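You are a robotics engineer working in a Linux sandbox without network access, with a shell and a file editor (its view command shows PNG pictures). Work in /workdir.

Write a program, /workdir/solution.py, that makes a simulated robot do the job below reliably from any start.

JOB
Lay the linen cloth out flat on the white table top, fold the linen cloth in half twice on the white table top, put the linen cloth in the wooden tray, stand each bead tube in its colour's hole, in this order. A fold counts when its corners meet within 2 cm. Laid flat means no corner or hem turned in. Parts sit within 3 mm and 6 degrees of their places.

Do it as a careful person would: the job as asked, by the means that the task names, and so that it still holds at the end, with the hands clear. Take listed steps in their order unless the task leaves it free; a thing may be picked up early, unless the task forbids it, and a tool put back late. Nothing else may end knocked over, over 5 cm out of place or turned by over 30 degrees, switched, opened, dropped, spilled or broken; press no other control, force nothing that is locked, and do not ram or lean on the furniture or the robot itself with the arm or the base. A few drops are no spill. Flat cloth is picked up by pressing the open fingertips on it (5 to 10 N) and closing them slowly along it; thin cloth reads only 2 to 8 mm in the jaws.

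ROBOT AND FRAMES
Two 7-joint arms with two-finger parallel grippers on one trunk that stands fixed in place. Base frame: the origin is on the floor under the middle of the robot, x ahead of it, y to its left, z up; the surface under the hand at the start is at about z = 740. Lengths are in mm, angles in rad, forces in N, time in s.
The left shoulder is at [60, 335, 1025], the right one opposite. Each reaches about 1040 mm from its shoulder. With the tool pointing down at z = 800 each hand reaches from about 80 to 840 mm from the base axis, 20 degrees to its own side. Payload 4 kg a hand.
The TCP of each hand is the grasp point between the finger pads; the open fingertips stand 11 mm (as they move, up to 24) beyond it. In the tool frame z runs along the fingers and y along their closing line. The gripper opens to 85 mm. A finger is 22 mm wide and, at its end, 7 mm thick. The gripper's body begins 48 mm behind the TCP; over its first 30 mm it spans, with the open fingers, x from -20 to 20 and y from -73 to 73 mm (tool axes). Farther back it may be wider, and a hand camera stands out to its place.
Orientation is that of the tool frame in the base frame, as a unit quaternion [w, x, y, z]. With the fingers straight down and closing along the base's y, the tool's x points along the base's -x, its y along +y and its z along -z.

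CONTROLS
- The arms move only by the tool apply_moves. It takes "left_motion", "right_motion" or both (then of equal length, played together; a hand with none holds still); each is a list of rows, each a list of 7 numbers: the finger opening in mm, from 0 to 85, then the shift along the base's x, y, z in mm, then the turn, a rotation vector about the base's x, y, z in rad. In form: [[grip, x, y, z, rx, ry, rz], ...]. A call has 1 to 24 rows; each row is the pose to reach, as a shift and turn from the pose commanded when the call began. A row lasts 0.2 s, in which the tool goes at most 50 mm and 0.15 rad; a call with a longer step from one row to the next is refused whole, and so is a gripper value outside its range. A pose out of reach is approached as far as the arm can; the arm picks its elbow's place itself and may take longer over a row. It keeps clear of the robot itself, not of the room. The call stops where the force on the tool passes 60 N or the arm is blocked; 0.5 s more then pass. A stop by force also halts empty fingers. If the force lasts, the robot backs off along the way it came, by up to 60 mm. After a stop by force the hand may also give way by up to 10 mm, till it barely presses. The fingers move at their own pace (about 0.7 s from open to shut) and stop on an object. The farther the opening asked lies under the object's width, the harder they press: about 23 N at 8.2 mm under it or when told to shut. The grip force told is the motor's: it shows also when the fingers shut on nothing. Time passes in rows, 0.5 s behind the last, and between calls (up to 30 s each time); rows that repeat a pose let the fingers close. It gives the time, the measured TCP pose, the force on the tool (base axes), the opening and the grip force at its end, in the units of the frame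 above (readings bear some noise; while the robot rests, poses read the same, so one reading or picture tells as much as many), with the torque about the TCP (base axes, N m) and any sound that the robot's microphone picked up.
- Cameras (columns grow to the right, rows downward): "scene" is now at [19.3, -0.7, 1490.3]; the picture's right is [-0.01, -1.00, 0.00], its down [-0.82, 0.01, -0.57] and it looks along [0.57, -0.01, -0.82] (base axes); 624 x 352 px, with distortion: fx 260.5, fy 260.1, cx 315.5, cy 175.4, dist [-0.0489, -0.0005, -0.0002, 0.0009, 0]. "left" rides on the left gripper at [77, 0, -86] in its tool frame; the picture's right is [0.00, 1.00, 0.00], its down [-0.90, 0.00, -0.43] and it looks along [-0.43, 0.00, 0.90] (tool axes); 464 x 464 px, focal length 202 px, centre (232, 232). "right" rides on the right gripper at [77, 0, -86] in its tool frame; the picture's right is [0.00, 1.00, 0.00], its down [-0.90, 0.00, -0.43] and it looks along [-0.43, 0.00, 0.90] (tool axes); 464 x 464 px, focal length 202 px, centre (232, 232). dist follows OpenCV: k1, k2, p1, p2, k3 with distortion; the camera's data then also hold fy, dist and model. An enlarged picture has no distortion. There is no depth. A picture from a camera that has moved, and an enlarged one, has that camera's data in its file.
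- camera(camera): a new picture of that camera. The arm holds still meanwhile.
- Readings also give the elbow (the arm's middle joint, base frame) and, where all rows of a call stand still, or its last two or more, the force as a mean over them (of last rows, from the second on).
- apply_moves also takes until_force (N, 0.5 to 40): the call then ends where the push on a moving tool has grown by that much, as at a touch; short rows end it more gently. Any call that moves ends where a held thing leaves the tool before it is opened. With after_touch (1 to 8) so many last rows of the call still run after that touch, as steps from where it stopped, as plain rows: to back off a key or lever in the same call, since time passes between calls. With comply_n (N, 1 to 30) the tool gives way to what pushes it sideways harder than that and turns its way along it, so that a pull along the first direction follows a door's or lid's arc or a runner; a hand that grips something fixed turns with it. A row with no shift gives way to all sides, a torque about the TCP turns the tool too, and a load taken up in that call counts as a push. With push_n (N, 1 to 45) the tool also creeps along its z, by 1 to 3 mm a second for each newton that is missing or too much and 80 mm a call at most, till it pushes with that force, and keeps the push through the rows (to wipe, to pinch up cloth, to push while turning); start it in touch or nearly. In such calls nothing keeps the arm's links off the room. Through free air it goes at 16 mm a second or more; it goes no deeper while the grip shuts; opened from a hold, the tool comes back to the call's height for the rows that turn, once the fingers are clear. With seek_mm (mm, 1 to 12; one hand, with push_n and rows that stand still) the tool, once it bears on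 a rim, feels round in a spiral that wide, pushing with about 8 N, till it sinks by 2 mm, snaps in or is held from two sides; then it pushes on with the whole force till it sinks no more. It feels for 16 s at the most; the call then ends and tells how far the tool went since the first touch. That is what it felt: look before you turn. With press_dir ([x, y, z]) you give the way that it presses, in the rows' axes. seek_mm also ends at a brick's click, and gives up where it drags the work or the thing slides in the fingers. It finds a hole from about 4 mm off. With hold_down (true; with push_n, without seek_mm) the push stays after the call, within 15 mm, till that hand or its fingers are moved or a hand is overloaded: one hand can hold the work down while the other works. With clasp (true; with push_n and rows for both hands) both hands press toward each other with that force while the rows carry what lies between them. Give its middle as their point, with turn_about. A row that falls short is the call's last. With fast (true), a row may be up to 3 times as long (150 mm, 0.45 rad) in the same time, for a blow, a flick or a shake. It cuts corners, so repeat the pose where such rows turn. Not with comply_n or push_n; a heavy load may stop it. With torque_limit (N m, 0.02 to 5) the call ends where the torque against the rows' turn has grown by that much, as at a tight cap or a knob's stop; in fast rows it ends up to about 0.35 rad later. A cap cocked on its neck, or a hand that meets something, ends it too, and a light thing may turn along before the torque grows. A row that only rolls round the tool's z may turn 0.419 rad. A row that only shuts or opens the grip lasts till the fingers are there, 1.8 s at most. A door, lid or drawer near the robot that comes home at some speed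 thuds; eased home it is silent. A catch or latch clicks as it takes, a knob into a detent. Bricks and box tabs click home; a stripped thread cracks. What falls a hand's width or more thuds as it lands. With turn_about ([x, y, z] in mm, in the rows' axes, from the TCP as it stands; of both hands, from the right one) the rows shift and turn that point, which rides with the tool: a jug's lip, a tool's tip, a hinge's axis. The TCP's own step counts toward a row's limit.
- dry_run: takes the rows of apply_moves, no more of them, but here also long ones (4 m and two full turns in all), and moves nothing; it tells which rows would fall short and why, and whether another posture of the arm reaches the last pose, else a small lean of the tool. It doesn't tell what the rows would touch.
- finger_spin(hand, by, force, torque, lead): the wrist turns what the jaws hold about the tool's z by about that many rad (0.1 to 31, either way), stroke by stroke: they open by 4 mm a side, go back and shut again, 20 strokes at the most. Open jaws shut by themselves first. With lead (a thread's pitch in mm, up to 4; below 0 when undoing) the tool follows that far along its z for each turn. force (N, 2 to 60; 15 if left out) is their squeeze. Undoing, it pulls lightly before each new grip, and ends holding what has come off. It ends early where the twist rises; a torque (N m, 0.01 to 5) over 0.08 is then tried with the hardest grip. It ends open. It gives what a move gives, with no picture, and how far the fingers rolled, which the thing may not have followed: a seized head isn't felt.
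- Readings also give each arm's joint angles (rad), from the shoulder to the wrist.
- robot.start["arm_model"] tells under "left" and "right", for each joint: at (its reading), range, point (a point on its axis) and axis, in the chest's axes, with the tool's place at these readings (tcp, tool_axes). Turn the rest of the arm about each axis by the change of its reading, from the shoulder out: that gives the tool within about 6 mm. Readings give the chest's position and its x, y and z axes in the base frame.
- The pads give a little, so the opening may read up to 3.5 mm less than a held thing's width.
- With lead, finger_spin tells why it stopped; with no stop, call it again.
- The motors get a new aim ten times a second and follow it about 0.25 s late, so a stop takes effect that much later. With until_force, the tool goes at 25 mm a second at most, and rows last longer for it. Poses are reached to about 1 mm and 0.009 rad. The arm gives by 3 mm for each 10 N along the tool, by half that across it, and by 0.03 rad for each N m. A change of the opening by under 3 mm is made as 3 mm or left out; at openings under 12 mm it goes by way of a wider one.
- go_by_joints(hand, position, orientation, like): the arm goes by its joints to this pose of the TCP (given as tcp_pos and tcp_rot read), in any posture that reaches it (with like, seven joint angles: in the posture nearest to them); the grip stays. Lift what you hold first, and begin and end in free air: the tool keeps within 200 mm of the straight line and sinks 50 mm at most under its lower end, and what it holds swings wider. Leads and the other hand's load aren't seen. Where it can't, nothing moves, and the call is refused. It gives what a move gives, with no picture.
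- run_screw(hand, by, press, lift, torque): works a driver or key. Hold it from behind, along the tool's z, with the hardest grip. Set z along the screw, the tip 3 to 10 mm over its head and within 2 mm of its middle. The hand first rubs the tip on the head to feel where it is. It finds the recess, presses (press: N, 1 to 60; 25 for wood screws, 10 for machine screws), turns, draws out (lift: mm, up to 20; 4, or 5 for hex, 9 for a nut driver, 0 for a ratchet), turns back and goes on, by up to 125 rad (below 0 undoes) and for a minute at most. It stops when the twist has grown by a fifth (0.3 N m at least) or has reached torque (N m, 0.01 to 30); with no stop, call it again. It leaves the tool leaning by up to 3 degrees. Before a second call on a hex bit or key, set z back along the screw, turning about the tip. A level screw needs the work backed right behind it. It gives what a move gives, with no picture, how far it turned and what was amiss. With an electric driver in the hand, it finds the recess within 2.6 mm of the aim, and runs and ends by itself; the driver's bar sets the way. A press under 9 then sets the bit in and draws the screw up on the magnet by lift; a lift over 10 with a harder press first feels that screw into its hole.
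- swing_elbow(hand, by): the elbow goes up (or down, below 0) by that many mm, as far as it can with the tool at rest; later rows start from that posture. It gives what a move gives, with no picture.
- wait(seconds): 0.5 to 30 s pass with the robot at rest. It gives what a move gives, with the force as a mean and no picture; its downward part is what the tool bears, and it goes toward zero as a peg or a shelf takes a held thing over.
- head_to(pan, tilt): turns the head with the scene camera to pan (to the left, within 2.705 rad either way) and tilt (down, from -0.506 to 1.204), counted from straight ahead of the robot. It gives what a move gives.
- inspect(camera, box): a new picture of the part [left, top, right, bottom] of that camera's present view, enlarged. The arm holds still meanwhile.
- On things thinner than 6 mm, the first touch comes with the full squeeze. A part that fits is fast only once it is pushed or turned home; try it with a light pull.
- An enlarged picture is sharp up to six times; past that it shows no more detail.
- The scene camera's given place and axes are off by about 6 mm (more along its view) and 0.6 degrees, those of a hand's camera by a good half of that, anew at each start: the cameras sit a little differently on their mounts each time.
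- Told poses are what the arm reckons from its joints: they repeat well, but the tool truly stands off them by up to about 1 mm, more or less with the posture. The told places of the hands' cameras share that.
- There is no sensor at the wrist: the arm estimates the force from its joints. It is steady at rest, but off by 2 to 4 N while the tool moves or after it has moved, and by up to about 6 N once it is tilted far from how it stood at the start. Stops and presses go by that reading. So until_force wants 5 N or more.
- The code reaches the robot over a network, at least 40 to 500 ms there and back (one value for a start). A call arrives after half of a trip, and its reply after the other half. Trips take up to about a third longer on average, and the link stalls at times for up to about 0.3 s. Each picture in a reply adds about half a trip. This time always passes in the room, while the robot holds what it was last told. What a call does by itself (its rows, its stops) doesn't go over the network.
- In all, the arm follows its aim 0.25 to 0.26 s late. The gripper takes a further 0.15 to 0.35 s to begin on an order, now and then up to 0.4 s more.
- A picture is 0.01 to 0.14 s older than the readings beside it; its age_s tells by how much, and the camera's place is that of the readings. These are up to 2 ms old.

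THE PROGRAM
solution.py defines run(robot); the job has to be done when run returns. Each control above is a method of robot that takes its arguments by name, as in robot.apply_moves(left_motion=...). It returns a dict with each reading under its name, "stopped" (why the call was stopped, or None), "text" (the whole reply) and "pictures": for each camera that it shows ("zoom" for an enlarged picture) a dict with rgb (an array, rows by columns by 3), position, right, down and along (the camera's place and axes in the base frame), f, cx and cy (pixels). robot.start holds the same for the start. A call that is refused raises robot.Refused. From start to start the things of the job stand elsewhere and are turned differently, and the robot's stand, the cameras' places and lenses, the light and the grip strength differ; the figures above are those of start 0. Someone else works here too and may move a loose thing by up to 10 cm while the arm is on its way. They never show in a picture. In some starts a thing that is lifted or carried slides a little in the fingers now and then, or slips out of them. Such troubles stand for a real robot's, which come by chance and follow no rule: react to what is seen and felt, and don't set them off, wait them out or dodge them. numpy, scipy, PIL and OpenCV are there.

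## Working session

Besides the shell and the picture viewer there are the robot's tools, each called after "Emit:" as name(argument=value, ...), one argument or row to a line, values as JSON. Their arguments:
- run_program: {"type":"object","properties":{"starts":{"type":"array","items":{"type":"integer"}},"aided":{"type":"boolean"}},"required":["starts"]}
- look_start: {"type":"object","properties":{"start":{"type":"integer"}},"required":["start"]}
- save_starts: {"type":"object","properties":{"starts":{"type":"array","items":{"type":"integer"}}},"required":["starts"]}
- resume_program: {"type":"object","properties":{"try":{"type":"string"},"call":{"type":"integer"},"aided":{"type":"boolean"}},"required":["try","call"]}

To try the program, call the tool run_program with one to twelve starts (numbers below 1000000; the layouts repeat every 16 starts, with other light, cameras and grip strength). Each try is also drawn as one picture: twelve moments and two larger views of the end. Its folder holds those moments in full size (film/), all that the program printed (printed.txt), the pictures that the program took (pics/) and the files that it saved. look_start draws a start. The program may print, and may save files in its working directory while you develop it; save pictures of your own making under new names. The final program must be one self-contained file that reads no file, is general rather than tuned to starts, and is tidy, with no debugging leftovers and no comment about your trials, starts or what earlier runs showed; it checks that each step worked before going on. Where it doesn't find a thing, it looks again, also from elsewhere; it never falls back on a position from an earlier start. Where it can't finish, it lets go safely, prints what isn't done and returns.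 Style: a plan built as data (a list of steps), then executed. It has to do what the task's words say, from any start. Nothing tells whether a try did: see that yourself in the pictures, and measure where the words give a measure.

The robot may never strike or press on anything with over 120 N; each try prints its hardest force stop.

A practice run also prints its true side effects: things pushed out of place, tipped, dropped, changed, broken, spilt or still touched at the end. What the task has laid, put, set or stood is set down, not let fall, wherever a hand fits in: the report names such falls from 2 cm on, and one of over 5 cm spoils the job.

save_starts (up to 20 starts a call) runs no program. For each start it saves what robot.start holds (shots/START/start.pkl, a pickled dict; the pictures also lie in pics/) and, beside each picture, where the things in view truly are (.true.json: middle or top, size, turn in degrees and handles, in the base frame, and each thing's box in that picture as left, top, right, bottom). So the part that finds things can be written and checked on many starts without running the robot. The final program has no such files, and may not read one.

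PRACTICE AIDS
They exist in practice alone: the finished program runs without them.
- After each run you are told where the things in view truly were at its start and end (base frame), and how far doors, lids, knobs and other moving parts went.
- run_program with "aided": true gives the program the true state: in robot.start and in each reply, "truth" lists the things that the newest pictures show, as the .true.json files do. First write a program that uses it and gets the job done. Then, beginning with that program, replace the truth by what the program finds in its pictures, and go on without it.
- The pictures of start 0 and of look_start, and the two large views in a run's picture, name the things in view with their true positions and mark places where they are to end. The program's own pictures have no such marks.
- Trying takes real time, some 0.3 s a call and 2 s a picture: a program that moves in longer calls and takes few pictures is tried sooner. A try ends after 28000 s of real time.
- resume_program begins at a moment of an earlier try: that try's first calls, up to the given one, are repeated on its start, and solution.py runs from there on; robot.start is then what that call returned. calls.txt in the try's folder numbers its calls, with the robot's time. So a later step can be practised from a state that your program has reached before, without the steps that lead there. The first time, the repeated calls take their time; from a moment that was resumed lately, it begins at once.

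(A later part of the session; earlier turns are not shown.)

View /tmp/a.png

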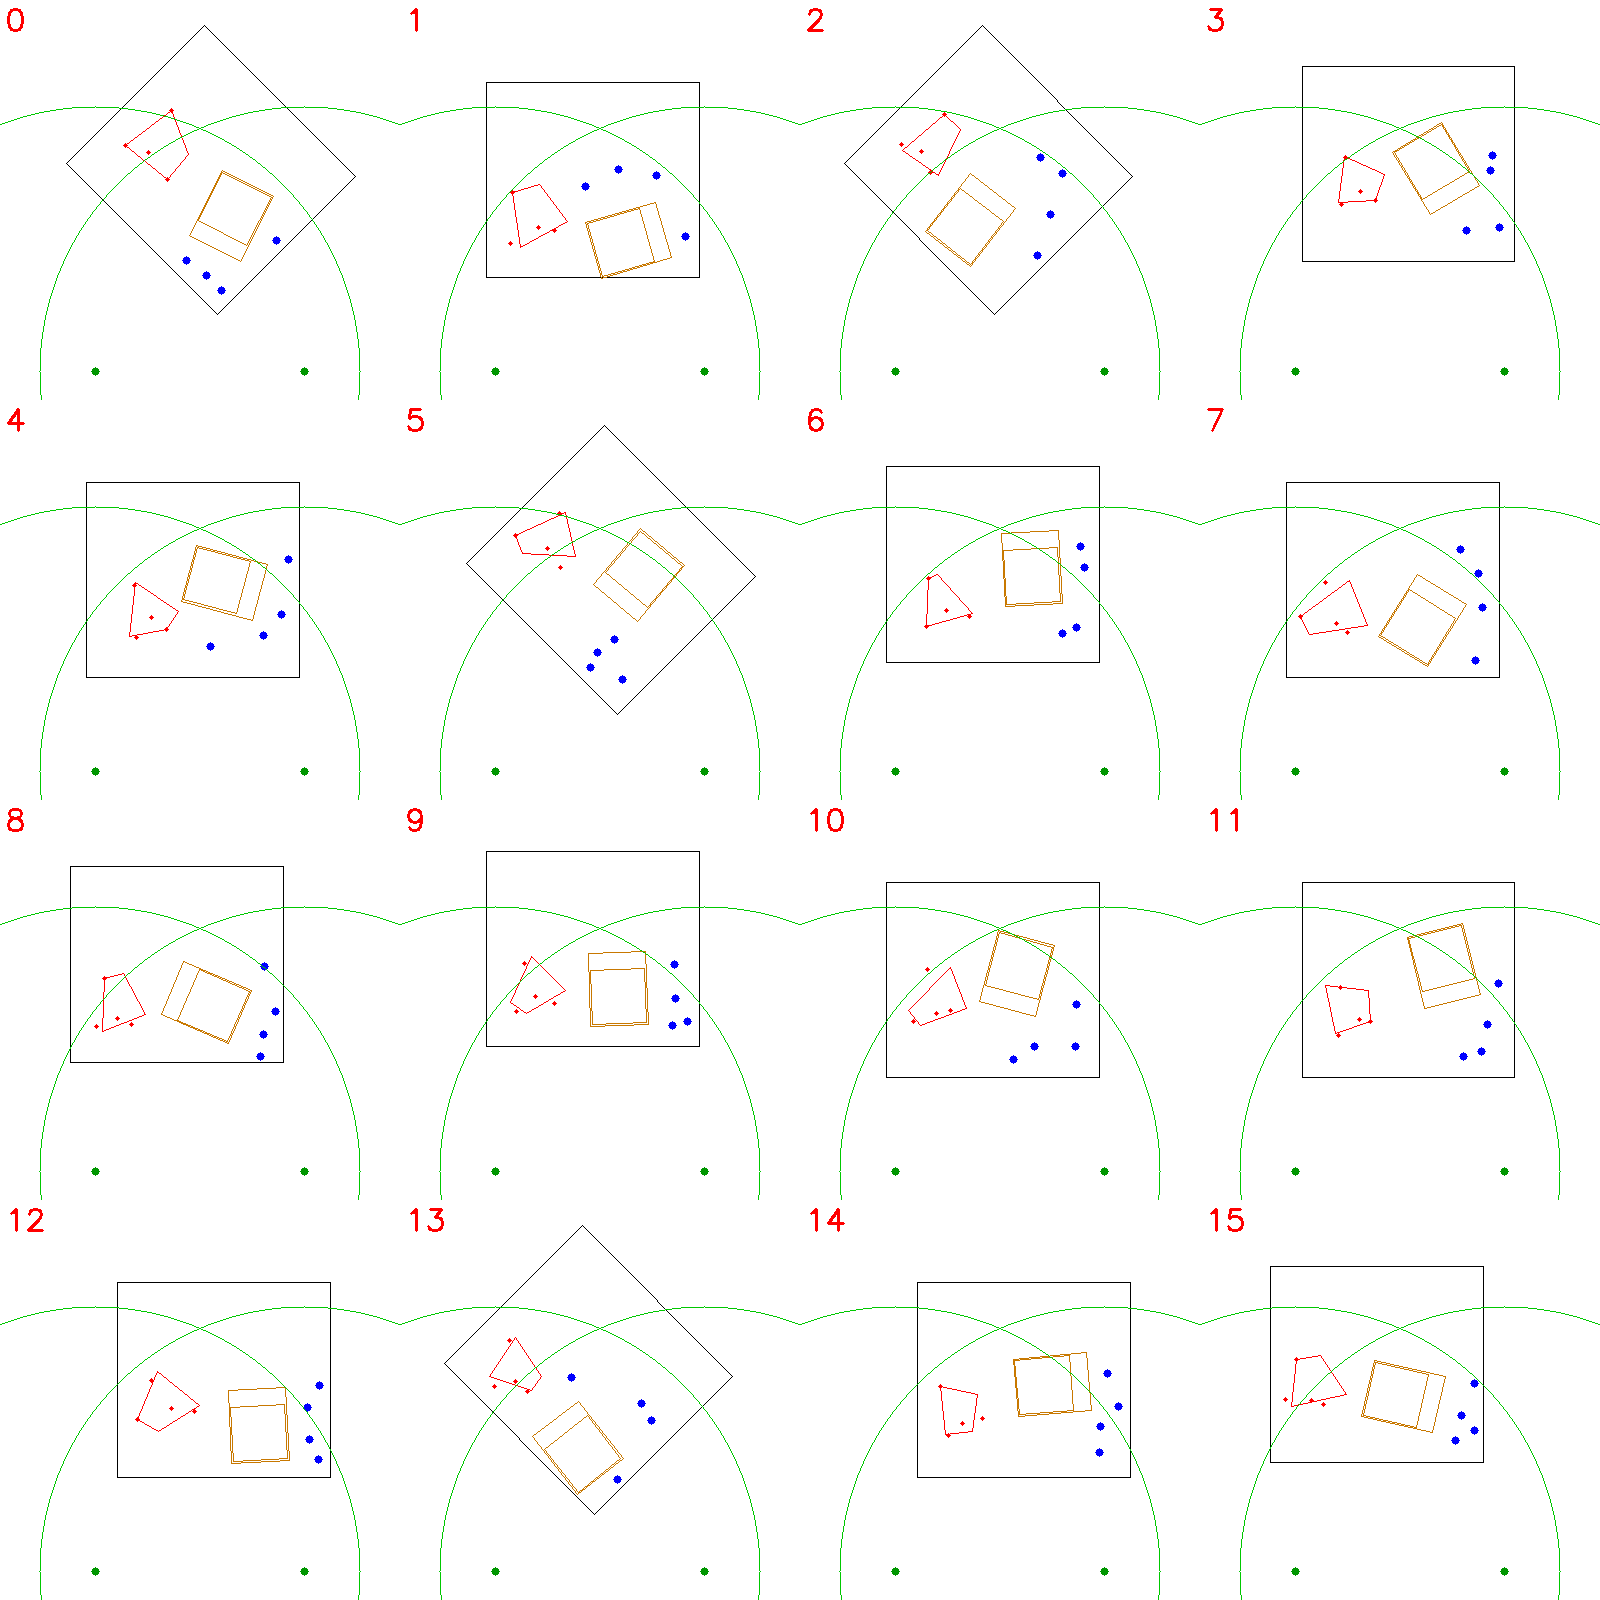

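```bash
mkdir -p /workdir/dev; cd /workdir; cat > dev/base.py <<'E'
import numpy as np, cv2, time
from scipy.spatial.transform import Rotation as Rot

def quat_R(q): return Rot.from_quat([q[1],q[2],q[3],q[0]]).as_matrix()
def R_quat(R):
    q=Rot.from_matrix(R).as_quat(); return [float(q[3]),float(q[0]),float(q[1]),float(q[2])]
DOWN=np.diag([-1.,1,-1])
def down(yaw=0,lean=None):
    R=Rot.from_rotvec([0,0,yaw]).as_matrix()@DOWN
    if lean is not None: R=Rot.from_rotvec(lean).as_matrix()@R
    return R
class Bot:
    def __init__(s,robot):
        s.r=robot; s.last=robot.start; s.grip={h:(85. if robot.start[h+'_finger_gap']>80 else (0. if robot.start[h+'_finger_gap']<10 else robot.start[h+'_finger_gap'])) for h in('left','right')}
    def call(s,name,**kw):
        t=time.time()
        o=getattr(s.r,name)(**kw)
        if 'left_tcp_pos' in o: s.last=o
        return o
    def pos(s,h): return np.array(s.last[h+'_tcp_pos'],float)
    def R(s,h): return quat_R(s.last[h+'_tcp_rot'])
    def gap(s,h): return s.last[h+'_finger_gap']
    def force(s,h): return np.array(s.last[h+'_ft_force'])
    def path(s,paths,step=45,rstep=0.14,**kw):
        """paths: hand -> list of (pos,R,grip) waypoints, equal in number"""
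        hs=list(paths); cur={h:(s.pos(h),s.R(h)) for h in hs}; base=dict(cur)
        seq={h:[] for h in hs}
        for i in range(len(paths[hs[0]])):
            n=1;tg={}
            for h in hs:
                p,R,g=paths[h][i]
                p=cur[h][0] if p is None else np.array(p,float); R=cur[h][1] if R is None else R
                if g is not None: s.grip[h]=float(g)
                rv=Rot.from_matrix(R@cur[h][1].T).as_rotvec(); tg[h]=(p,R,rv)
                n=max(n,int(np.ceil(np.linalg.norm(p-cur[h][0])/step)),int(np.ceil(np.linalg.norm(rv)/rstep)))
            for h in hs:
                p,R,rv=tg[h]
                for k in range(1,n+1):
                    seq[h].append((cur[h][0]+(p-cur[h][0])*k/n,Rot.from_rotvec(rv*k/n).as_matrix()@cur[h][1],s.grip[h]))
                cur[h]=(p,R)
        N=len(seq[hs[0]])
        for a in range(0,N,24):
            m={}
            for h in hs:
                m[h+'_motion']=[[g]+[float(x) for x in p-base[h][0]]+[float(x) for x in Rot.from_matrix(R@base[h][1].T).as_rotvec()] for p,R,g in seq[h][a:a+24]]
                base[h]=seq[h][a:a+24][-1][:2]
            o=s.call('apply_moves',**m,**kw)
            if o['stopped']: print('stopped',o['stopped']); break
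        return o
    def move(s,h,p=None,R=None,g=None,**kw): return s.path({h:[(p,R,g)]},**kw)
    def cam(s,c): return s.call('camera',camera=c)['pictures'][c]
    def zoom(s,c,box): return s.call('inspect',camera=c,box=[int(x) for x in box])['pictures']['zoom']
def thing(o,name): return [t for t in (o['truth']['things'] if isinstance(o['truth'],dict) else o['truth']) if t['name']==name]
def project(pic,P):
    d=np.asarray(P,float)-pic['position']; z=d@pic['along']; x=d@pic['right']/z; y=d@pic['down']/z
    if pic.get('dist') is not None:
        k1,k2,p1,p2,k3=pic['dist']; r=x*x+y*y; k=1+k1*r+k2*r*r+k3*r**3
        x,y=x*k+2*p1*x*y+p2*(r+2*x*x),y*k+p1*(r+2*y*y)+2*p2*x*y
    return np.stack([pic['cx']+pic['f']*x,pic['cy']+pic.get('fy',pic['f'])*y],-1)
E
cat > /tmp/exp.py <<'E'
def run(robot):
    b=Bot(robot)
    print(robot.start.keys()); print(robot.start['truth'])
    c=np.array(thing(robot.start,'linen cloth')[0]['centre'])
    tr=np.array(thing(robot.start,'wooden tray')[1]['centre'])
    t=time.time()
    o=b.move('left',[c[0]-40,c[1],900],down(0,[0,0,0])); print(o['text'],o.keys(),list(o['pictures']),time.time()-t)
    t=time.time();p=b.cam('left'); print(time.time()-t)
    u=project(p,c); t=time.time(); z=b.zoom('left',[u[0]-110,u[1]-110,u[0]+110,u[1]+110]); print(z['rgb'].shape,{k:v for k,v in z.items() if k!='rgb'},time.time()-t)
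    o=b.move('left',[300,400,1000]); 
    o=b.move('right',[tr[0]-30,tr[1],900]); p=b.cam('right')
    u=project(p,tr); z=b.zoom('right',[u[0]-110,u[1]-110,u[0]+110,u[1]+110])
    p=b.cam('scene');u=project(p,c)
    z=b.zoom('scene',[u[0]-50,u[1]-50,u[0]+50,u[1]+50]); print(z['rgb'].shape)
    z=b.zoom('scene',[u[0]-52,u[1]-30,u[0]+52,u[1]+30]); print(z['rgb'].shape)
    o=robot.dry_run(left_motion=[[85,600,-200,-200,0,0,0]]); print(o)
    o=robot.wait(seconds=1); print(o)
E
cat dev/base.py /tmp/exp.py > solution.py
```

```text
(no output)
```

Emit:
run_program(
  starts=[4],
  aided=true,
)

```text
start 4: the program ran to its end; ended at 8 s after 12 calls; force stops 0; side effects: none; picture: runs/002_start4/film.png
truly, at the start (base frame, mm): linen cloth middle [567.0, 162.0, 760.0], its own corners [[488.0, 203.0, 762.0], [552.0, 154.0, 741.0], [514.0, 107.0, 741.0], [656.0, 209.0, 741.0]], 23% lying open; white table top top [672.0, 23.0, 740.0], turned -90.0 degrees; wooden tray top [670.0, -54.0, 745.0], turned 165.0 degrees; wooden tray middle [663.0, -78.0, 754.0], turned 165.0 degrees; bead tube middle [460.0, -34.0, 768.0], turned -60.0 degrees; bead tube middle [493.0, -203.0, 768.0], turned -27.0 degrees; bead tube middle [737.0, -282.0, 768.0], turned -27.0 degrees; bead tube middle [562.0, -262.0, 768.0], turned 70.0 degrees; cone holder middle [513.0, 468.0, 774.0], turned -90.0 degrees; tension disc middle [577.0, 468.0, 762.0], turned -90.0 degrees; tension weight middle [629.0, 468.0, 759.0], turned -90.0 degrees; violet cord cone middle [693.0, 468.0, 813.0], turned -90.0 degrees; spooler parts board middle [605.0, 508.0, 757.0], turned -90.0 degrees; tension disc middle [511.0, 548.0, 762.0], turned -90.0 degrees; guide arm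 middle [604.0, 548.0, 765.0], turned -90.0 degrees; guide mast middle [695.0, 548.0, 835.0], turned -90.0 degrees
truly, at the end (base frame, mm): linen cloth middle [567.0, 162.0, 760.0], its own corners [[488.0, 203.0, 762.0], [552.0, 154.0, 741.0], [514.0, 107.0, 741.0], [656.0, 209.0, 741.0]], 23% lying open; white table top top [672.0, 23.0, 740.0], turned -90.0 degrees; wooden tray top [670.0, -54.0, 745.0], turned 165.0 degrees; wooden tray middle [663.0, -78.0, 754.0], turned 165.0 degrees; bead tube middle [460.0, -34.0, 768.0], turned -60.0 degrees; bead tube middle [493.0, -203.0, 768.0], turned -27.0 degrees; bead tube middle [737.0, -282.0, 768.0], turned -27.0 degrees; bead tube middle [562.0, -262.0, 768.0], turned 70.0 degrees; cone holder middle [513.0, 468.0, 774.0], turned -90.0 degrees; tension disc middle [511.0, 548.0, 762.0], turned -90.0 degrees; tension disc middle [577.0, 468.0, 762.0], turned -90.0 degrees; spooler parts board middle [605.0, 508.0, 757.0], turned -90.0 degrees; guide arm middle [604.0, 548.0, 765.0], turned -90.0 degrees; tension weight middle [629.0, 468.0, 759.0], turned -90.0 degrees; violet cord cone middle [693.0, 468.0, 813.0], turned -90.0 degrees
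_grasp_force': 0.0, 'right_joint angles': [0.08, 1.045, -0.956, 0.948, 0.791, 1.457, 2.33], 'right_elbow': [420.9, -309.1, 1240.0], 'chest position': [-0.0, -0.1, 1024.7], 'chest axes': [[1.0, 0.0, 0.0], [0.0, 1.0, 0.0], [0.0, 0.0, 1.0]], 'head pan, tilt': [-0.04, 0.941], 'truth': [{'name': 'linen cloth', 'centre': [567.0, 162.0, 760.0], 'corners': [[514.0, 107.0, 741.0], [571.0, 68.0, 744.0], [663.0, 206.0, 765.0], [492.0, 226.0, 755.0]], 'top_z': 792.0, 'own_corners': [[488.0, 203.0, 762.0], [552.0, 154.0, 741.0], [514.0, 107.0, 741.0], [656.0, 209.0, 741.0]], 'lies_open': 0.23}, {'name': 'white table top', 'top': [672.0, 23.0, 740.0], 'size': [680.0, 625.0], 'yaw': -90.0}, {'name': 'wooden tray', 'top': [670.0, -54.0, 745.0], 'size': [174.0, 174.0], 'yaw': 165.0}, {'name': 'wooden tray', 'centre': [663.0, -78.0, 754.0], 'size': [184.0, 234.0, 28.0], 'yaw': 165.0, 'tilt': 0, 'foot_top_z': [740.0, 768.0]}, {'name': 'bead tube', 'centre': [460.0, -34.0, 768.0], 'size': [24.0, 24.0, 56.0], 'yaw': -60.0, 'tilt': 0, 'foot_top_z': [740.0, 796.0]}, {'name': 'bead tube', 'centre': [493.0, -203.0, 768.0], 'size': [24.0, 24.0, 56.0], 'yaw': -27.0, 'tilt': 0, 'foot_top_z': [740.0, 796.0]}, {'name': 'bead tube', 'centre': [737.0, -282.0, 768.0], 'size': [24.0, 24.0, 56.0], 'yaw': -27.0, 'tilt': 0, 'foot_top_z': [740.0, 796.0]}, {'name': 'bead tube', 'centre': [562.0, -262.0, 768.0], 'size': [24.0, 24.0, 56.0], 'yaw': 70.0, 'tilt': 0, 'foot_top_z': [740.0, 796.0]}, {'name': 'cone holder', 'centre': [513.0, 468.0, 774.0], 'size': [50.0, 50.0, 46.0], 'yaw': -90.0, 'tilt': 0, 'foot_top_z': [751.0, 797.0]}, {'name': 'tension disc', 'centre': [511.0, 548.0, 762.0], 'size': [30.0, 30.0, 7.0], 'yaw': -90.0, 'tilt': 0, 'foot_top_z': [759.0, 766.0]}, {'name': 'tension disc', 'centre': [577.0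, 468.0, 762.0], 'size': [30.0, 30.0, 7.0], 'yaw': -90.0, 'tilt': 0, 'foot_top_z': [759.0, 766.0]}, {'name': 'spooler parts board', 'centre': [605.0, 508.0, 757.0], 'size': [156.0, 250.0, 35.0], 'yaw': -90.0, 'tilt': 0, 'foot_top_z': [740.0, 775.0]}, {'name': 'guide arm', 'centre': [604.0, 548.0, 765.0], 'size': [21.0, 79.0, 12.0], 'yaw': -90.0, 'tilt': 0, 'foot_top_z': [759.0, 771.0]}, {'name': 'tension weight', 'centre': [629.0, 468.0, 759.0], 'size': [21.0, 21.0, 16.0], 'yaw': -90.0, 'tilt': 0, 'foot_top_z': [751.0, 767.0]}, {'name': 'violet cord cone', 'centre': [693.0, 468.0, 813.0], 'size': [52.0, 52.0, 125.0], 'yaw': -90.0, 'tilt': 0, 'foot_top_z': [751.0, 876.0]}], 'pictures': {}}
```

```bash
cd /workdir/runs/002_start4; ls -R . | head -60; cat calls.txt; cut -c1-900 printed.txt
```

```text
.:
calls.txt
film
film.png
pics
printed.txt
solution.py

./film:
00_0s.png
01_0s.png
02_6s.png
03_6s.png
04_6s.png
05_6s.png
06_6s.png
07_6s.png
08_6s.png
09_6s.png
10_8s.png
11_8s.png

./pics:
000_left.json
000_left.png
000_right.json
000_right.png
000_scene.json
000_scene.png
002_left.json
002_left.png
003_zoom.json
003_zoom.png
007_right.json
007_right.png
008_zoom.json
008_zoom.png
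009_scene.json
009_scene.png
010_zoom.json
010_zoom.png
011_zoom.json
011_zoom.png
1 1.2 s apply_moves
2 1.2 s camera
3 1.3 s inspect
4 4.2 s apply_moves
5 6.2 s apply_moves
6 6.2 s camera
7 6.3 s inspect
8 6.4 s camera
9 6.5 s inspect
10 6.5 s inspect
11 6.6 s dry_run
12 8.2 s wait
dict_keys(['stopped', 'text', 'clock', 'left_tcp_pos', 'left_tcp_rot', 'left_ft_force', 'left_torque', 'left_finger_gap', 'left_grasp_force', 'left_joint angles', 'left_elbow', 'right_tcp_pos', 'right_tcp_rot', 'right_ft_force', 'right_torque', 'right_finger_gap', 'right_grasp_force', 'right_joint angles', 'right_elbow', 'chest position', 'chest axes', 'head pan, tilt', 'truth', 'pictures', 'arm_model'])
[{'name': 'linen cloth', 'centre': [567.0, 162.0, 760.0], 'corners': [[514.0, 107.0, 741.0], [571.0, 68.0, 744.0], [663.0, 206.0, 765.0], [492.0, 226.0, 755.0]], 'top_z': 792.0, 'own_corners': [[488.0, 203.0, 762.0], [552.0, 154.0, 741.0], [514.0, 107.0, 741.0], [656.0, 209.0, 741.0]], 'lies_open': 0.23}, {'name': 'white table top', 'top': [672.0, 23.0, 740.0], 'size': [680.0, 625.0], 'yaw': -90.0}, {'name': 'wooden tray', 'top': [670.0, -54.0, 745.0], 'size': [174.0, 174.0], 'yaw': 165.0}, {'name': 'wooden tray', 'centre': [663.0, -78.0, 754.0], 'size': [184.0, 234.0, 28.0], 'yaw': 165.0, 'tilt': 0, 'foot_top_z': [740.0, 768.0]}, {'name': 'bead tube', 'centre': [460.0, -34.0, 768.0], 'size': [24.0, 24.0, 56.0], 'yaw': -60.0, 'tilt': 0, 'foot_top_z': [740.0, 796.0]}, {'name': 'bead tube', 'centre': [493.0, -203.0, 768.0], 'size': [24.0, 24.0, 56.0], 'yaw': -27.0, 'tilt': 0, 'foot_top_z':
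clock: 1.2
left_tcp_pos: [526.9, 161.3, 899.6]
left_tcp_rot: [-0.001, -0.001, 1.0, 0.001]
left_ft_force: [-1.0, 1.3, 1.7]
left_torque: [-0.26, -0.13, -0.02]
left_finger_gap: 85.3
left_grasp_force: 0.0
left_joint angles: [-0.141, 0.747, -0.852, 1.531, 0.597, 1.141, 2.307]
left_elbow: [338.0, 377.0, 1337.0]
right_tcp_pos: [469.9, -273.3, 1071.8]
right_tcp_rot: [0.0, 0.001, 1.0, 0.0]
right_ft_force: [1.1, 0.9, -0.4]
right_torque: [-0.09, 0.06, -0.07]
right_finger_gap: 85.3
right_grasp_force: 0.0
right_joint angles: [-0.653, 0.539, -1.312, 1.459, 0.52, 1.536, 2.501]
right_elbow: [221.1, -466.2, 1389.0]
left joints allow a turn about the tool's z of: [1.047, -6.283]
chest position: [0.1, -0.2, 1024.7]
chest axes: [[1.0, 0.0, -0.0001], [0.0, 1.0, 0.0001], [0.0001, -0.0001, 1.0]]
head pan, tilt: [-0.04, 0.941] dict_keys(['stopped', 'text', 'clock', 'left_tcp_pos', 'left_tcp_rot', 'left_ft_force', 'left_torque', 'left_finger_gap', 'left_grasp_force', 'left_joint angles', 'left_elbow', 'right_tcp_pos', 'right_tcp_rot', 'right_ft_force', 'right_torque', 'right_finger_gap', 'right_grasp_force', 'right_joint angles', 'right_elbow', "left joints allow a turn about the tool's z of", 'chest position', 'chest axes', 'head pan, tilt', 'truth', 'pictures']) [] 1.0255358219146729
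0.879488468170166
(464, 464, 3) {'position': array([450.2, 160.6, 985.9]), 'right': array([9.e-04, 1.e+00, 4.e-04]), 'down': array([ 0.9027, -0.001 ,  0.4302]), 'along': array([ 0.4302,  0.    , -0.9027]), 'f': 426.9, 'cx': 229.9, 'cy': 219.3, 'age_s': 0.044} 0.6347501277923584
(350, 624, 3)
(350, 624, 3)
{'stopped': None, 'text': 'left hand would fall short: row 1 (row 1: joint 4 at its end (1 is at the shoulder); short by 134.0 mm and 0.0 rad; no clear posture reaches the last pose from here)', 'left hand would fall short': 'row 1 (row 1: joint 4 at its end (1 is at the shoulder); short by 134.0 mm and 0.0 rad; no clear posture reaches the last pose from here)', 'truth': [{'name': 'linen cloth', 'centre': [567.0, 162.0, 760.0], 'corners': [[514.0, 107.0, 741.0], [571.0, 68.0, 744.0], [663.0, 206.0, 765.0], [492.0, 226.0, 755.0]], 'top_z': 792.0, 'own_corners': [[488.0, 203.0, 762.0], [552.0, 154.0, 741.0], [514.0, 107.0, 741.0], [656.0, 209.0, 741.0]], 'lies_open': 0.23}, {'name': 'white table top', 'top': [672.0, 23.0, 740.0], 'size': [680.0, 625.0], 'yaw': -90.0}, {'name': 'wooden tray', 'top': [670.0, -54.0, 745.0], 'size': [174.0, 174.0], 'yaw': 165.0}, {'name': 'wooden tray', 'cent
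{'stopped': None, 'text': 'clock: 8.2\nleft_tcp_pos: [300.3, 400.4, 1000.5]\nleft_tcp_rot: [0.001, -0.001, 1.0, 0.0]\nleft_ft_force: [-0.6, 1.0, 0.2]\nleft_mean force: [-0.59, 1.06, 0.56]\nleft_torque: [-0.23, -0.01, -0.05]\nleft_finger_gap: 85.3\nleft_grasp_force: 0.0\nleft_joint angles: [-1.836, 0.335, -1.852, 2.066, 0.347, 1.192, 2.976]\nleft_elbow: [12.0, 455.0, 1424.0]\nright_tcp_pos: [632.9, -78.7, 900.1]\nright_tcp_rot: [0.0, 0.001, 1.0, 0.0]\nright_ft_force: [1.9, 1.1, -0.6]\nright_mean force: [1.92, 1.05, -0.73]\nright_torque: [-0.17, 0.2, -0.17]\nright_finger_gap: 85.3\nright_grasp_force: 0.0\nright_joint angles: [0.08, 1.045, -0.956, 0.948, 0.791, 1.457, 2.33]\nright_elbow: [420.9, -309.1, 1240.0]\nchest position: [-0.0, -0.1, 1024.7]\nchest axes: [[1.0, 0.0, 0.0], [0.0, 1.0, 0.0], [0.0, 0.0, 1.0]]\nhead pan, tilt: [-0.04, 0.941]', 'clock': 8.2, 'left_tcp_pos': [300.3, 400.4, 
```

```bash
cd /workdir; cat > dev/mont.py <<'E'
import sys,cv2,numpy as np,os
def mont(files,cols,out='/tmp/a.png',W=None,H=None):
    ims=[cv2.imread(f) if isinstance(f,str) else f for f in files]
    W=W or max(i.shape[1] for i in ims);H=H or max(i.shape[0] for i in ims)
    T=[]
    for f,i in zip(files,ims):
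        s=min(W/i.shape[1],H/i.shape[0]); i=cv2.resize(i,None,fx=s,fy=s,interpolation=cv2.INTER_AREA if s<1 else cv2.INTER_CUBIC)[:H,:W]
        t=np.zeros((H,W,3),np.uint8);t[:i.shape[0],:i.shape[1]]=i
        if isinstance(f,str): cv2.putText(t,os.path.basename(f)[:-4],(3,14),0,.5,(255,0,0),1)
        T.append(t)
    while len(T)%cols:T.append(np.zeros((H,W,3),np.uint8))
    cv2.imwrite(out,np.vstack([np.hstack(T[i:i+cols]) for i in range(0,len(T),cols)]))
if __name__=='__main__':
    a=sys.argv[1:]; cols=int(a[0]); W=H=None
    if 'x' in a[1] and a[1][0].isdigit() and '.' not in a[1]: W,H=map(int,a[1].split('x')); a=a[1:]
    mont(a[1:],cols,os.environ.get('O','/tmp/a.png'),W,H)
E
cd runs/002_start4/pics; python3 /workdir/dev/mont.py 3 600x600 002_left.png 003_zoom.png 007_right.png 008_zoom.png 010_zoom.png 011_zoom.png
```

```text
(no output)
```

View /tmp/a.png

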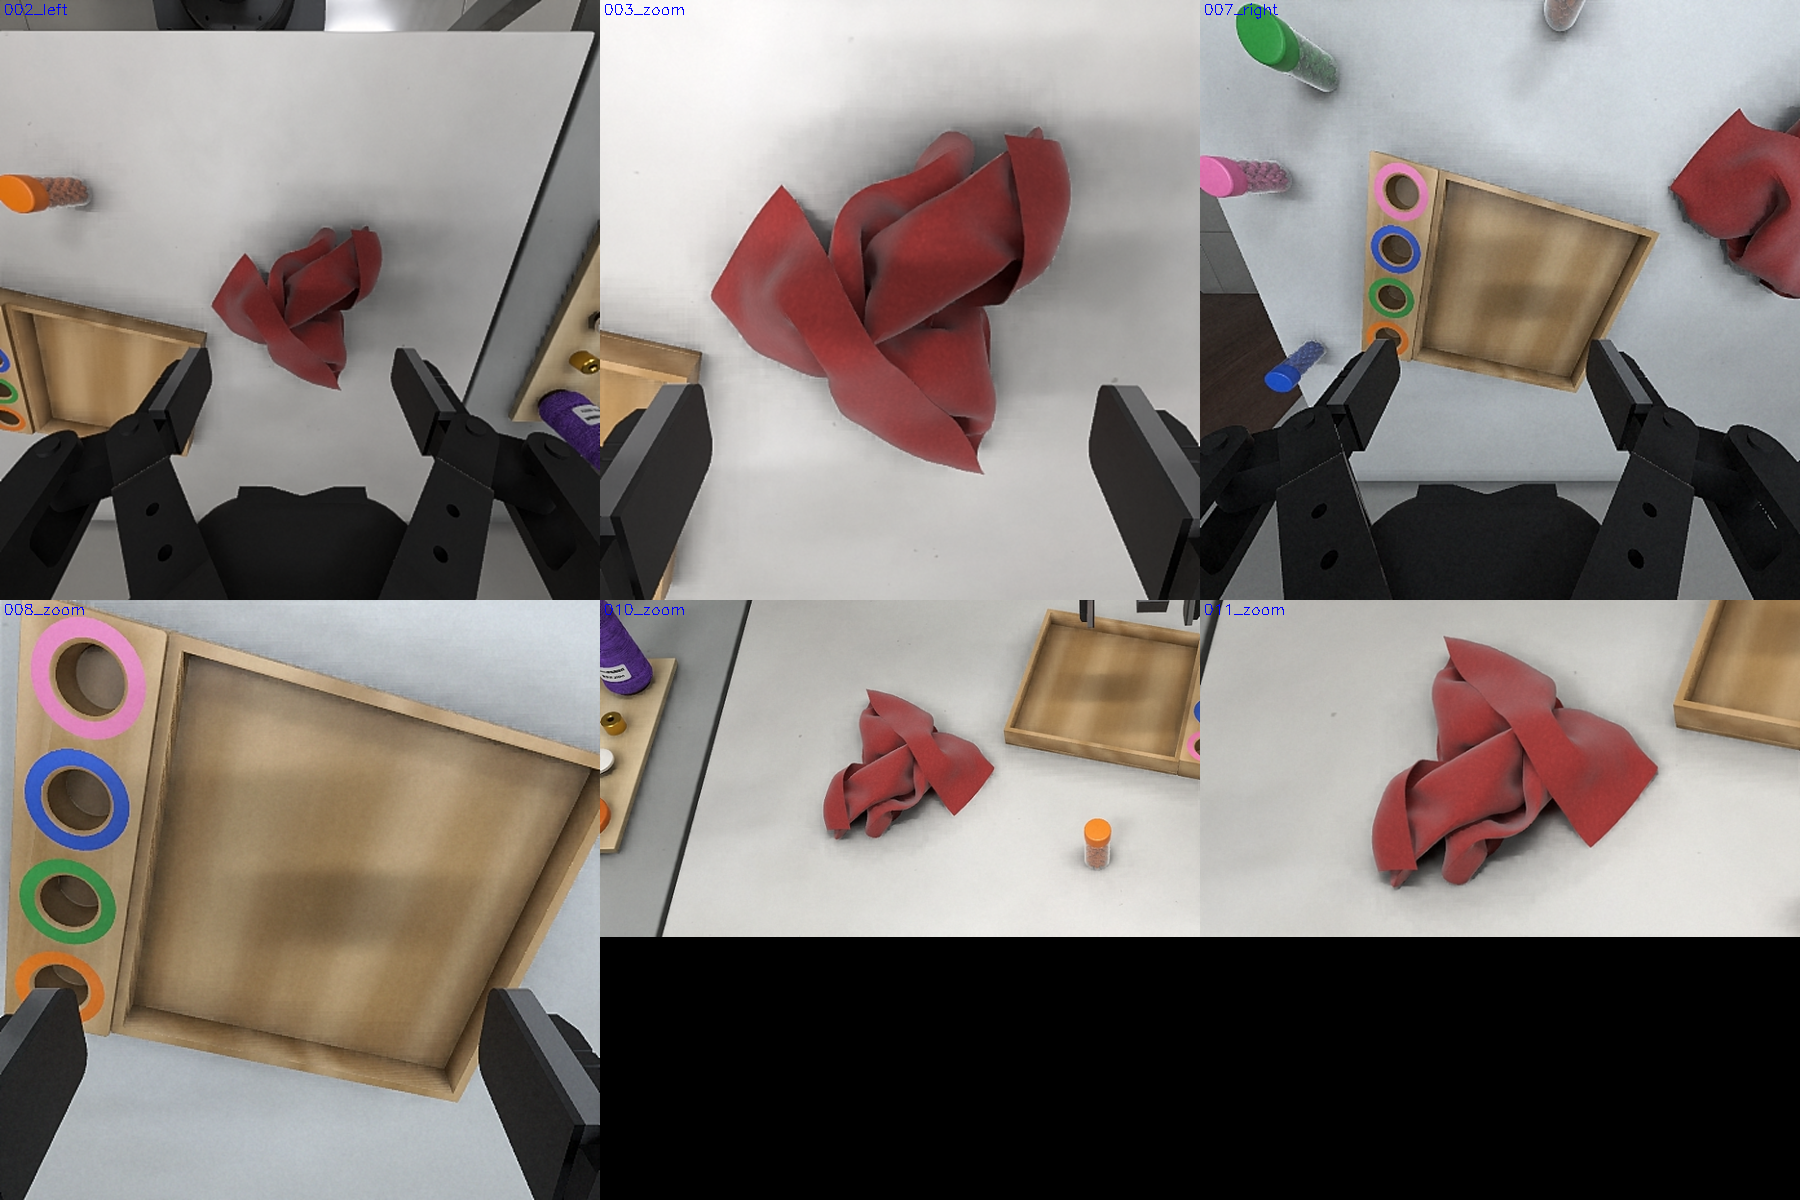

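```bash
cd /workdir; cat > /tmp/exp.py <<'E'
def st(b,h,tag):
    o=b.last; c=thing(o,'linen cloth')
    print(tag,'t',o['clock'],'real %.0f'%(time.time()-T0),o[h+'_tcp_pos'],o[h+'_ft_force'],'gap',o[h+'_finger_gap'],o[h+'_grasp_force'],o['stopped'],c[0]['own_corners'] if c else None,c[0]['lies_open'] if c else None)
def run(robot):
    global T0; T0=time.time()
    b=Bot(robot)
    cl=thing(robot.start,'linen cloth')[0]
    c=np.array(cl['own_corners'][2],float)
    p=c+[22,-3,0]
    b.move('left',[p[0],p[1],800],down(0),30); st(b,'left','above')
    b.cam('left')
    b.move('left',[p[0],p[1],770]); 
    o=b.move('left',[p[0],p[1],750],step=5,until_force=5); st(b,'left','touch'); print(o['text'])
    o=robot.apply_moves(left_motion=[[g,0,0,0,0,0,0] for g in [30,30,26,22,18,14,10,6,0,0,0,0]],push_n=7); b.last=o; b.grip['left']=0; st(b,'left','pinch');print(o['text'])
    b.cam('left')
    b.move('left',[p[0],p[1],850]); st(b,'left','lift');b.cam('left')
    b.move('left',[500,150,1230]); st(b,'left','lift')
    b.call('wait',seconds=1); st(b,'left','wait')
    pic=b.cam('scene');b.cam('left')
    u=project(pic,[500,150,1000]); b.zoom('scene',[u[0]-150,u[1]-130,u[0]+150,u[1]+100])
    b.move('right',[470,-150,1000],down(0,[1.3,0,0])); st(b,'right','look');b.cam('right')
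    for i in range(3):
        b.move('left',None,down(0.8*(i+1))); st(b,'left','turn');b.cam('right'); b.zoom('scene',[u[0]-150,u[1]-130,u[0]+150,u[1]+100])
E
cat dev/base.py /tmp/exp.py > solution.py
```

```text
(no output)
```

Emit:
run_program(
  starts=[4],
  aided=true,
)

```text
start 4: the program ran to its end; ended at 23 s after 24 calls; force stops 0; side effects: kit cloth is still touched; picture: runs/003_start4/film.png
truly, at the start (base frame, mm): linen cloth middle [567.0, 162.0, 760.0], its own corners [[488.0, 203.0, 762.0], [552.0, 154.0, 741.0], [514.0, 107.0, 741.0], [656.0, 209.0, 741.0]], 23% lying open; white table top top [672.0, 23.0, 740.0], turned -90.0 degrees; wooden tray top [670.0, -54.0, 745.0], turned 165.0 degrees; wooden tray middle [663.0, -78.0, 754.0], turned 165.0 degrees; bead tube middle [460.0, -34.0, 768.0], turned -60.0 degrees; bead tube middle [493.0, -203.0, 768.0], turned -27.0 degrees; bead tube middle [737.0, -282.0, 768.0], turned -27.0 degrees; bead tube middle [562.0, -262.0, 768.0], turned 70.0 degrees; cone holder middle [513.0, 468.0, 774.0], turned -90.0 degrees; tension disc middle [577.0, 468.0, 762.0], turned -90.0 degrees; tension weight middle [629.0, 468.0, 759.0], turned -90.0 degrees; violet cord cone middle [693.0, 468.0, 813.0], turned -90.0 degrees; spooler parts board middle [605.0, 508.0, 757.0], turned -90.0 degrees; tension disc middle [511.0, 548.0, 762.0], turned -90.0 degrees; guide arm middle [604.0, 548.0, 765.0], turned -90.0 degrees; guide mast middle [695.0, 548.0, 835.0], turned -90.0 degrees
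truly, at the end (base frame, mm): linen cloth middle [480.0, 162.0, 1042.0], its own corners [[467.0, 172.0, 866.0], [467.0, 229.0, 989.0], [515.0, 136.0, 1216.0], [518.0, 193.0, 976.0]], 9% lying open; white table top top [672.0, 23.0, 740.0], turned -90.0 degrees; wooden tray top [670.0, -54.0, 745.0], turned 165.0 degrees; wooden tray middle [663.0, -78.0, 754.0], turned 165.0 degrees; bead tube middle [460.0, -34.0, 768.0], turned -60.0 degrees; bead tube middle [493.0, -203.0, 768.0], turned -27.0 degrees; bead tube middle [737.0, -282.0, 768.0], turned -27.0 degrees; bead tube middle [562.0, -262.0, 768.0], turned 70.0 degrees
[0.0, 0.0, 1.0]]
head pan, tilt: [-0.04, 0.941]
stopped in row 3 (left hand): the force on the tool changed by as much as was asked; the commanded pose now lies on the row's line, as far along as the tool got
pinch t 7.5 real 24 [536.2, 103.8, 765.3] [-0.6, 0.4, 5.3] gap 1.7 33.6 None [[481.0, 188.0, 752.0], [552.0, 154.0, 741.0], [512.0, 103.0, 752.0], [655.0, 209.0, 741.0]] 0.23
clock: 7.5
left_tcp_pos: [536.2, 103.8, 765.3]
left_tcp_rot: [0.0, -0.002, 1.0, -0.001]
left_ft_force: [-0.6, 0.4, 5.3]
left_mean force: [-0.68, 1.05, 6.65]
left_torque: [-0.06, -0.12, -0.2]
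left_finger_gap: 1.7
left_grasp_force: 33.6
left_joint angles: [0.051, 0.977, -0.703, 1.536, 0.744, 0.911, 2.131]
left_elbow: [406.1, 319.1, 1264.0]
right_tcp_pos: [469.8, -273.2, 1071.9]
right_tcp_rot: [0.0, 0.001, 1.0, 0.001]
right_ft_force: [1.1, 0.3, -0.2]
right_mean force: [1.06, 0.24, -0.17]
right_torque: [0.04, 0.11, 0.05]
right_finger_gap: 85.3
right_grasp_force: 0.1
right_joint angles: [-0.653, 0.539, -1.312, 1.459, 0.52, 1.536, 2.501]
right_elbow: [221.1, -466.2, 1389.0]
left joints allow a turn about the tool's z of: [1.222, -6.283]
chest position: [-0.1, -0.1, 1024.7]
chest axes: [[1.0, 0.0, 0.0001], [0.0, 1.0, 0.0], [-0.0001, 0.0, 1.0]]
head pan, tilt: [-0.04, 0.941]
lift t 8.5 real 29 [535.3, 105.2, 846.5] [-1.2, 1.0, -0.2] gap 1.7 33.4 None [[481.0, 189.0, 753.0], [551.0, 153.0, 741.0], [511.0, 105.0, 833.0], [655.0, 209.0, 741.0]] 0.22
lift t 12.4 real 46 [500.4, 149.8, 1230.2] [-0.5, 1.2, 1.1] gap 1.7 34.0 None [[550.0, 154.0, 868.0], [570.0, 107.0, 990.0], [476.0, 149.0, 1216.0], [506.0, 107.0, 978.0]] 0.1
wait t 13.9 real 51 [500.3, 149.8, 1230.0] [-0.9, 1.1, 1.0] gap 1.7 33.9 None [[549.0, 148.0, 868.0], [574.0, 108.0, 990.0], [476.0, 149.0, 1216.0], [512.0, 107.0, 977.0]] 0.1
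look t 16.9 real 64 [470.4, -149.9, 1000.0] [1.0, 1.0, 2.0] gap 85.3 0.1 None [[548.0, 149.0, 867.0], [573.0, 108.0, 990.0], [476.0, 149.0, 1216.0], [511.0, 107.0, 977.0]] 0.1
turn t 19.2 real 73 [500.6, 149.4, 1230.0] [-0.4, -0.1, -0.3] gap 1.7 33.7 None [[535.0, 180.0, 868.0], [581.0, 170.0, 991.0], [486.0, 133.0, 1215.0], [535.0, 126.0, 977.0]] 0.09
turn t 21.1 real 81 [500.1, 148.7, 1230.3] [-0.1, 0.9, 0.5] gap 1.7 34.0 None [[495.0, 192.0, 868.0], [532.0, 227.0, 990.0], [501.0, 128.0, 1216.0], [539.0, 164.0, 976.0]] 0.1
turn t 23.0 real 90 [500.7, 149.3, 1229.8] [-1.1, 0.6, -1.1] gap 1.7 34.3 None [[465.0, 173.0, 866.0], [462.0, 228.0, 989.0], [515.0, 136.0, 1216.0], [515.0, 197.0, 976.0]] 0.09
```

```bash
cd /workdir/runs/003*; cut -c1-400 printed.txt; python3 /workdir/dev/mont.py 4 464x464 $(ls pics/*.png | grep -v 000_)
```

```text
above t 1.6 real 2 [536.6, 103.2, 800.4] [-1.3, 0.7, 1.0] gap 29.6 0.0 None [[488.0, 203.0, 762.0], [552.0, 154.0, 741.0], [515.0, 108.0, 741.0], [656.0, 209.0, 741.0]] 0.23
stopped stopped in row 3 (left hand): the force on the tool changed by as much as was asked; the commanded pose now lies on the row's line, as far along as the tool got
touch t 3.5 real 10 [536.2, 104.4, 765.0] [-0.8, 1.2, 1.0] gap 29.6 0.2 stopped in row 3 (left hand): the force on the tool changed by as much as was asked; the commanded pose now lies on the row's line, as far along as the tool got [[484.0, 198.0, 758.0], [553.0, 154.0, 741.0], [510.0, 93.0, 743.0], [656.0, 209.0, 741.0]] 0.24
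clock: 3.5
left_tcp_pos: [536.2, 104.4, 765.0]
left_tcp_rot: [-0.001, -0.001, 1.0, 0.0]
left_ft_force: [-0.8, 1.2, 1.0]
left_torque: [-0.13, -0.31, -0.21]
left_finger_gap: 29.6
left_grasp_force: 0.2
left_joint angles: [0.051, 0.979, -0.705, 1.534, 0.744, 0.915, 2.135]
left_elbow: [406.8, 320.0, 1262.8]
right_tcp_pos: [469.9, -273.2, 1071.8]
right_tcp_rot: [0.0, 0.001, 1.0, 0.001]
right_ft_force: [1.1, 0.3, -0.2]
right_torque: [0.04, 0.11, 0.05]
right_finger_gap: 85.3
right_grasp_force: 0.2
right_joint angles: [-0.653, 0.539, -1.312, 1.459, 0.52, 1.536, 2.501]
right_elbow: [221.1, -466.2, 1389.0]
left joints allow a turn about the tool's z of: [1.222, -6.283]
chest position: [-0.0, -0.1, 1024.7]
chest axes: [[1.0, 0.0, 0.0], [0.0, 1.0, 0.0], [0.0, 0.0, 1.0]]
head pan, tilt: [-0.04, 0.941]
stopped in row 3 (left hand): the force on the tool changed by as much as was asked; the commanded pose now lies on the row's line, as far along as the tool got
pinch t 7.5 real 24 [536.2, 103.8, 765.3] [-0.6, 0.4, 5.3] gap 1.7 33.6 None [[481.0, 188.0, 752.0], [552.0, 154.0, 741.0], [512.0, 103.0, 752.0], [655.0, 209.0, 741.0]] 0.23
clock: 7.5
left_tcp_pos: [536.2, 103.8, 765.3]
left_tcp_rot: [0.0, -0.002, 1.0, -0.001]
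left_ft_force: [-0.6, 0.4, 5.3]
left_mean force: [-0.68, 1.05, 6.65]
left_torque: [-0.06, -0.12, -0.2]
left_finger_gap: 1.7
left_grasp_force: 33.6
left_joint angles: [0.051, 0.977, -0.703, 1.536, 0.744, 0.911, 2.131]
left_elbow: [406.1, 319.1, 1264.0]
right_tcp_pos: [469.8, -273.2, 1071.9]
right_tcp_rot: [0.0, 0.001, 1.0, 0.001]
right_ft_force: [1.1, 0.3, -0.2]
right_mean force: [1.06, 0.24, -0.17]
right_torque: [0.04, 0.11, 0.05]
right_finger_gap: 85.3
right_grasp_force: 0.1
right_joint angles: [-0.653, 0.539, -1.312, 1.459, 0.52, 1.536, 2.501]
right_elbow: [221.1, -466.2, 1389.0]
left joints allow a turn about the tool's z of: [1.222, -6.283]
chest position: [-0.1, -0.1, 1024.7]
chest axes: [[1.0, 0.0, 0.0001], [0.0, 1.0, 0.0], [-0.0001, 0.0, 1.0]]
head pan, tilt: [-0.04, 0.941]
lift t 8.5 real 29 [535.3, 105.2, 846.5] [-1.2, 1.0, -0.2] gap 1.7 33.4 None [[481.0, 189.0, 753.0], [551.0, 153.0, 741.0], [511.0, 105.0, 833.0], [655.0, 209.0, 741.0]] 0.22
lift t 12.4 real 46 [500.4, 149.8, 1230.2] [-0.5, 1.2, 1.1] gap 1.7 34.0 None [[550.0, 154.0, 868.0], [570.0, 107.0, 990.0], [476.0, 149.0, 1216.0], [506.0, 107.0, 978.0]] 0.1
wait t 13.9 real 51 [500.3, 149.8, 1230.0] [-0.9, 1.1, 1.0] gap 1.7 33.9 None [[549.0, 148.0, 868.0], [574.0, 108.0, 990.0], [476.0, 149.0, 1216.0], [512.0, 107.0, 977.0]] 0.1
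look t 16.9 real 64 [470.4, -149.9, 1000.0] [1.0, 1.0, 2.0] gap 85.3 0.1 None [[548.0, 149.0, 867.0], [573.0, 108.0, 990.0], [476.0, 149.0, 1216.0], [511.0, 107.0, 977.0]] 0.1
turn t 19.2 real 73 [500.6, 149.4, 1230.0] [-0.4, -0.1, -0.3] gap 1.7 33.7 None [[535.0, 180.0, 868.0], [581.0, 170.0, 991.0], [486.0, 133.0, 1215.0], [535.0, 126.0, 977.0]] 0.09
turn t 21.1 real 81 [500.1, 148.7, 1230.3] [-0.1, 0.9, 0.5] gap 1.7 34.0 None [[495.0, 192.0, 868.0], [532.0, 227.0, 990.0], [501.0, 128.0, 1216.0], [539.0, 164.0, 976.0]] 0.1
turn t 23.0 real 90 [500.7, 149.3, 1229.8] [-1.1, 0.6, -1.1] gap 1.7 34.3 None [[465.0, 173.0, 866.0], [462.0, 228.0, 989.0], [515.0, 136.0, 1216.0], [515.0, 197.0, 976.0]] 0.09
```

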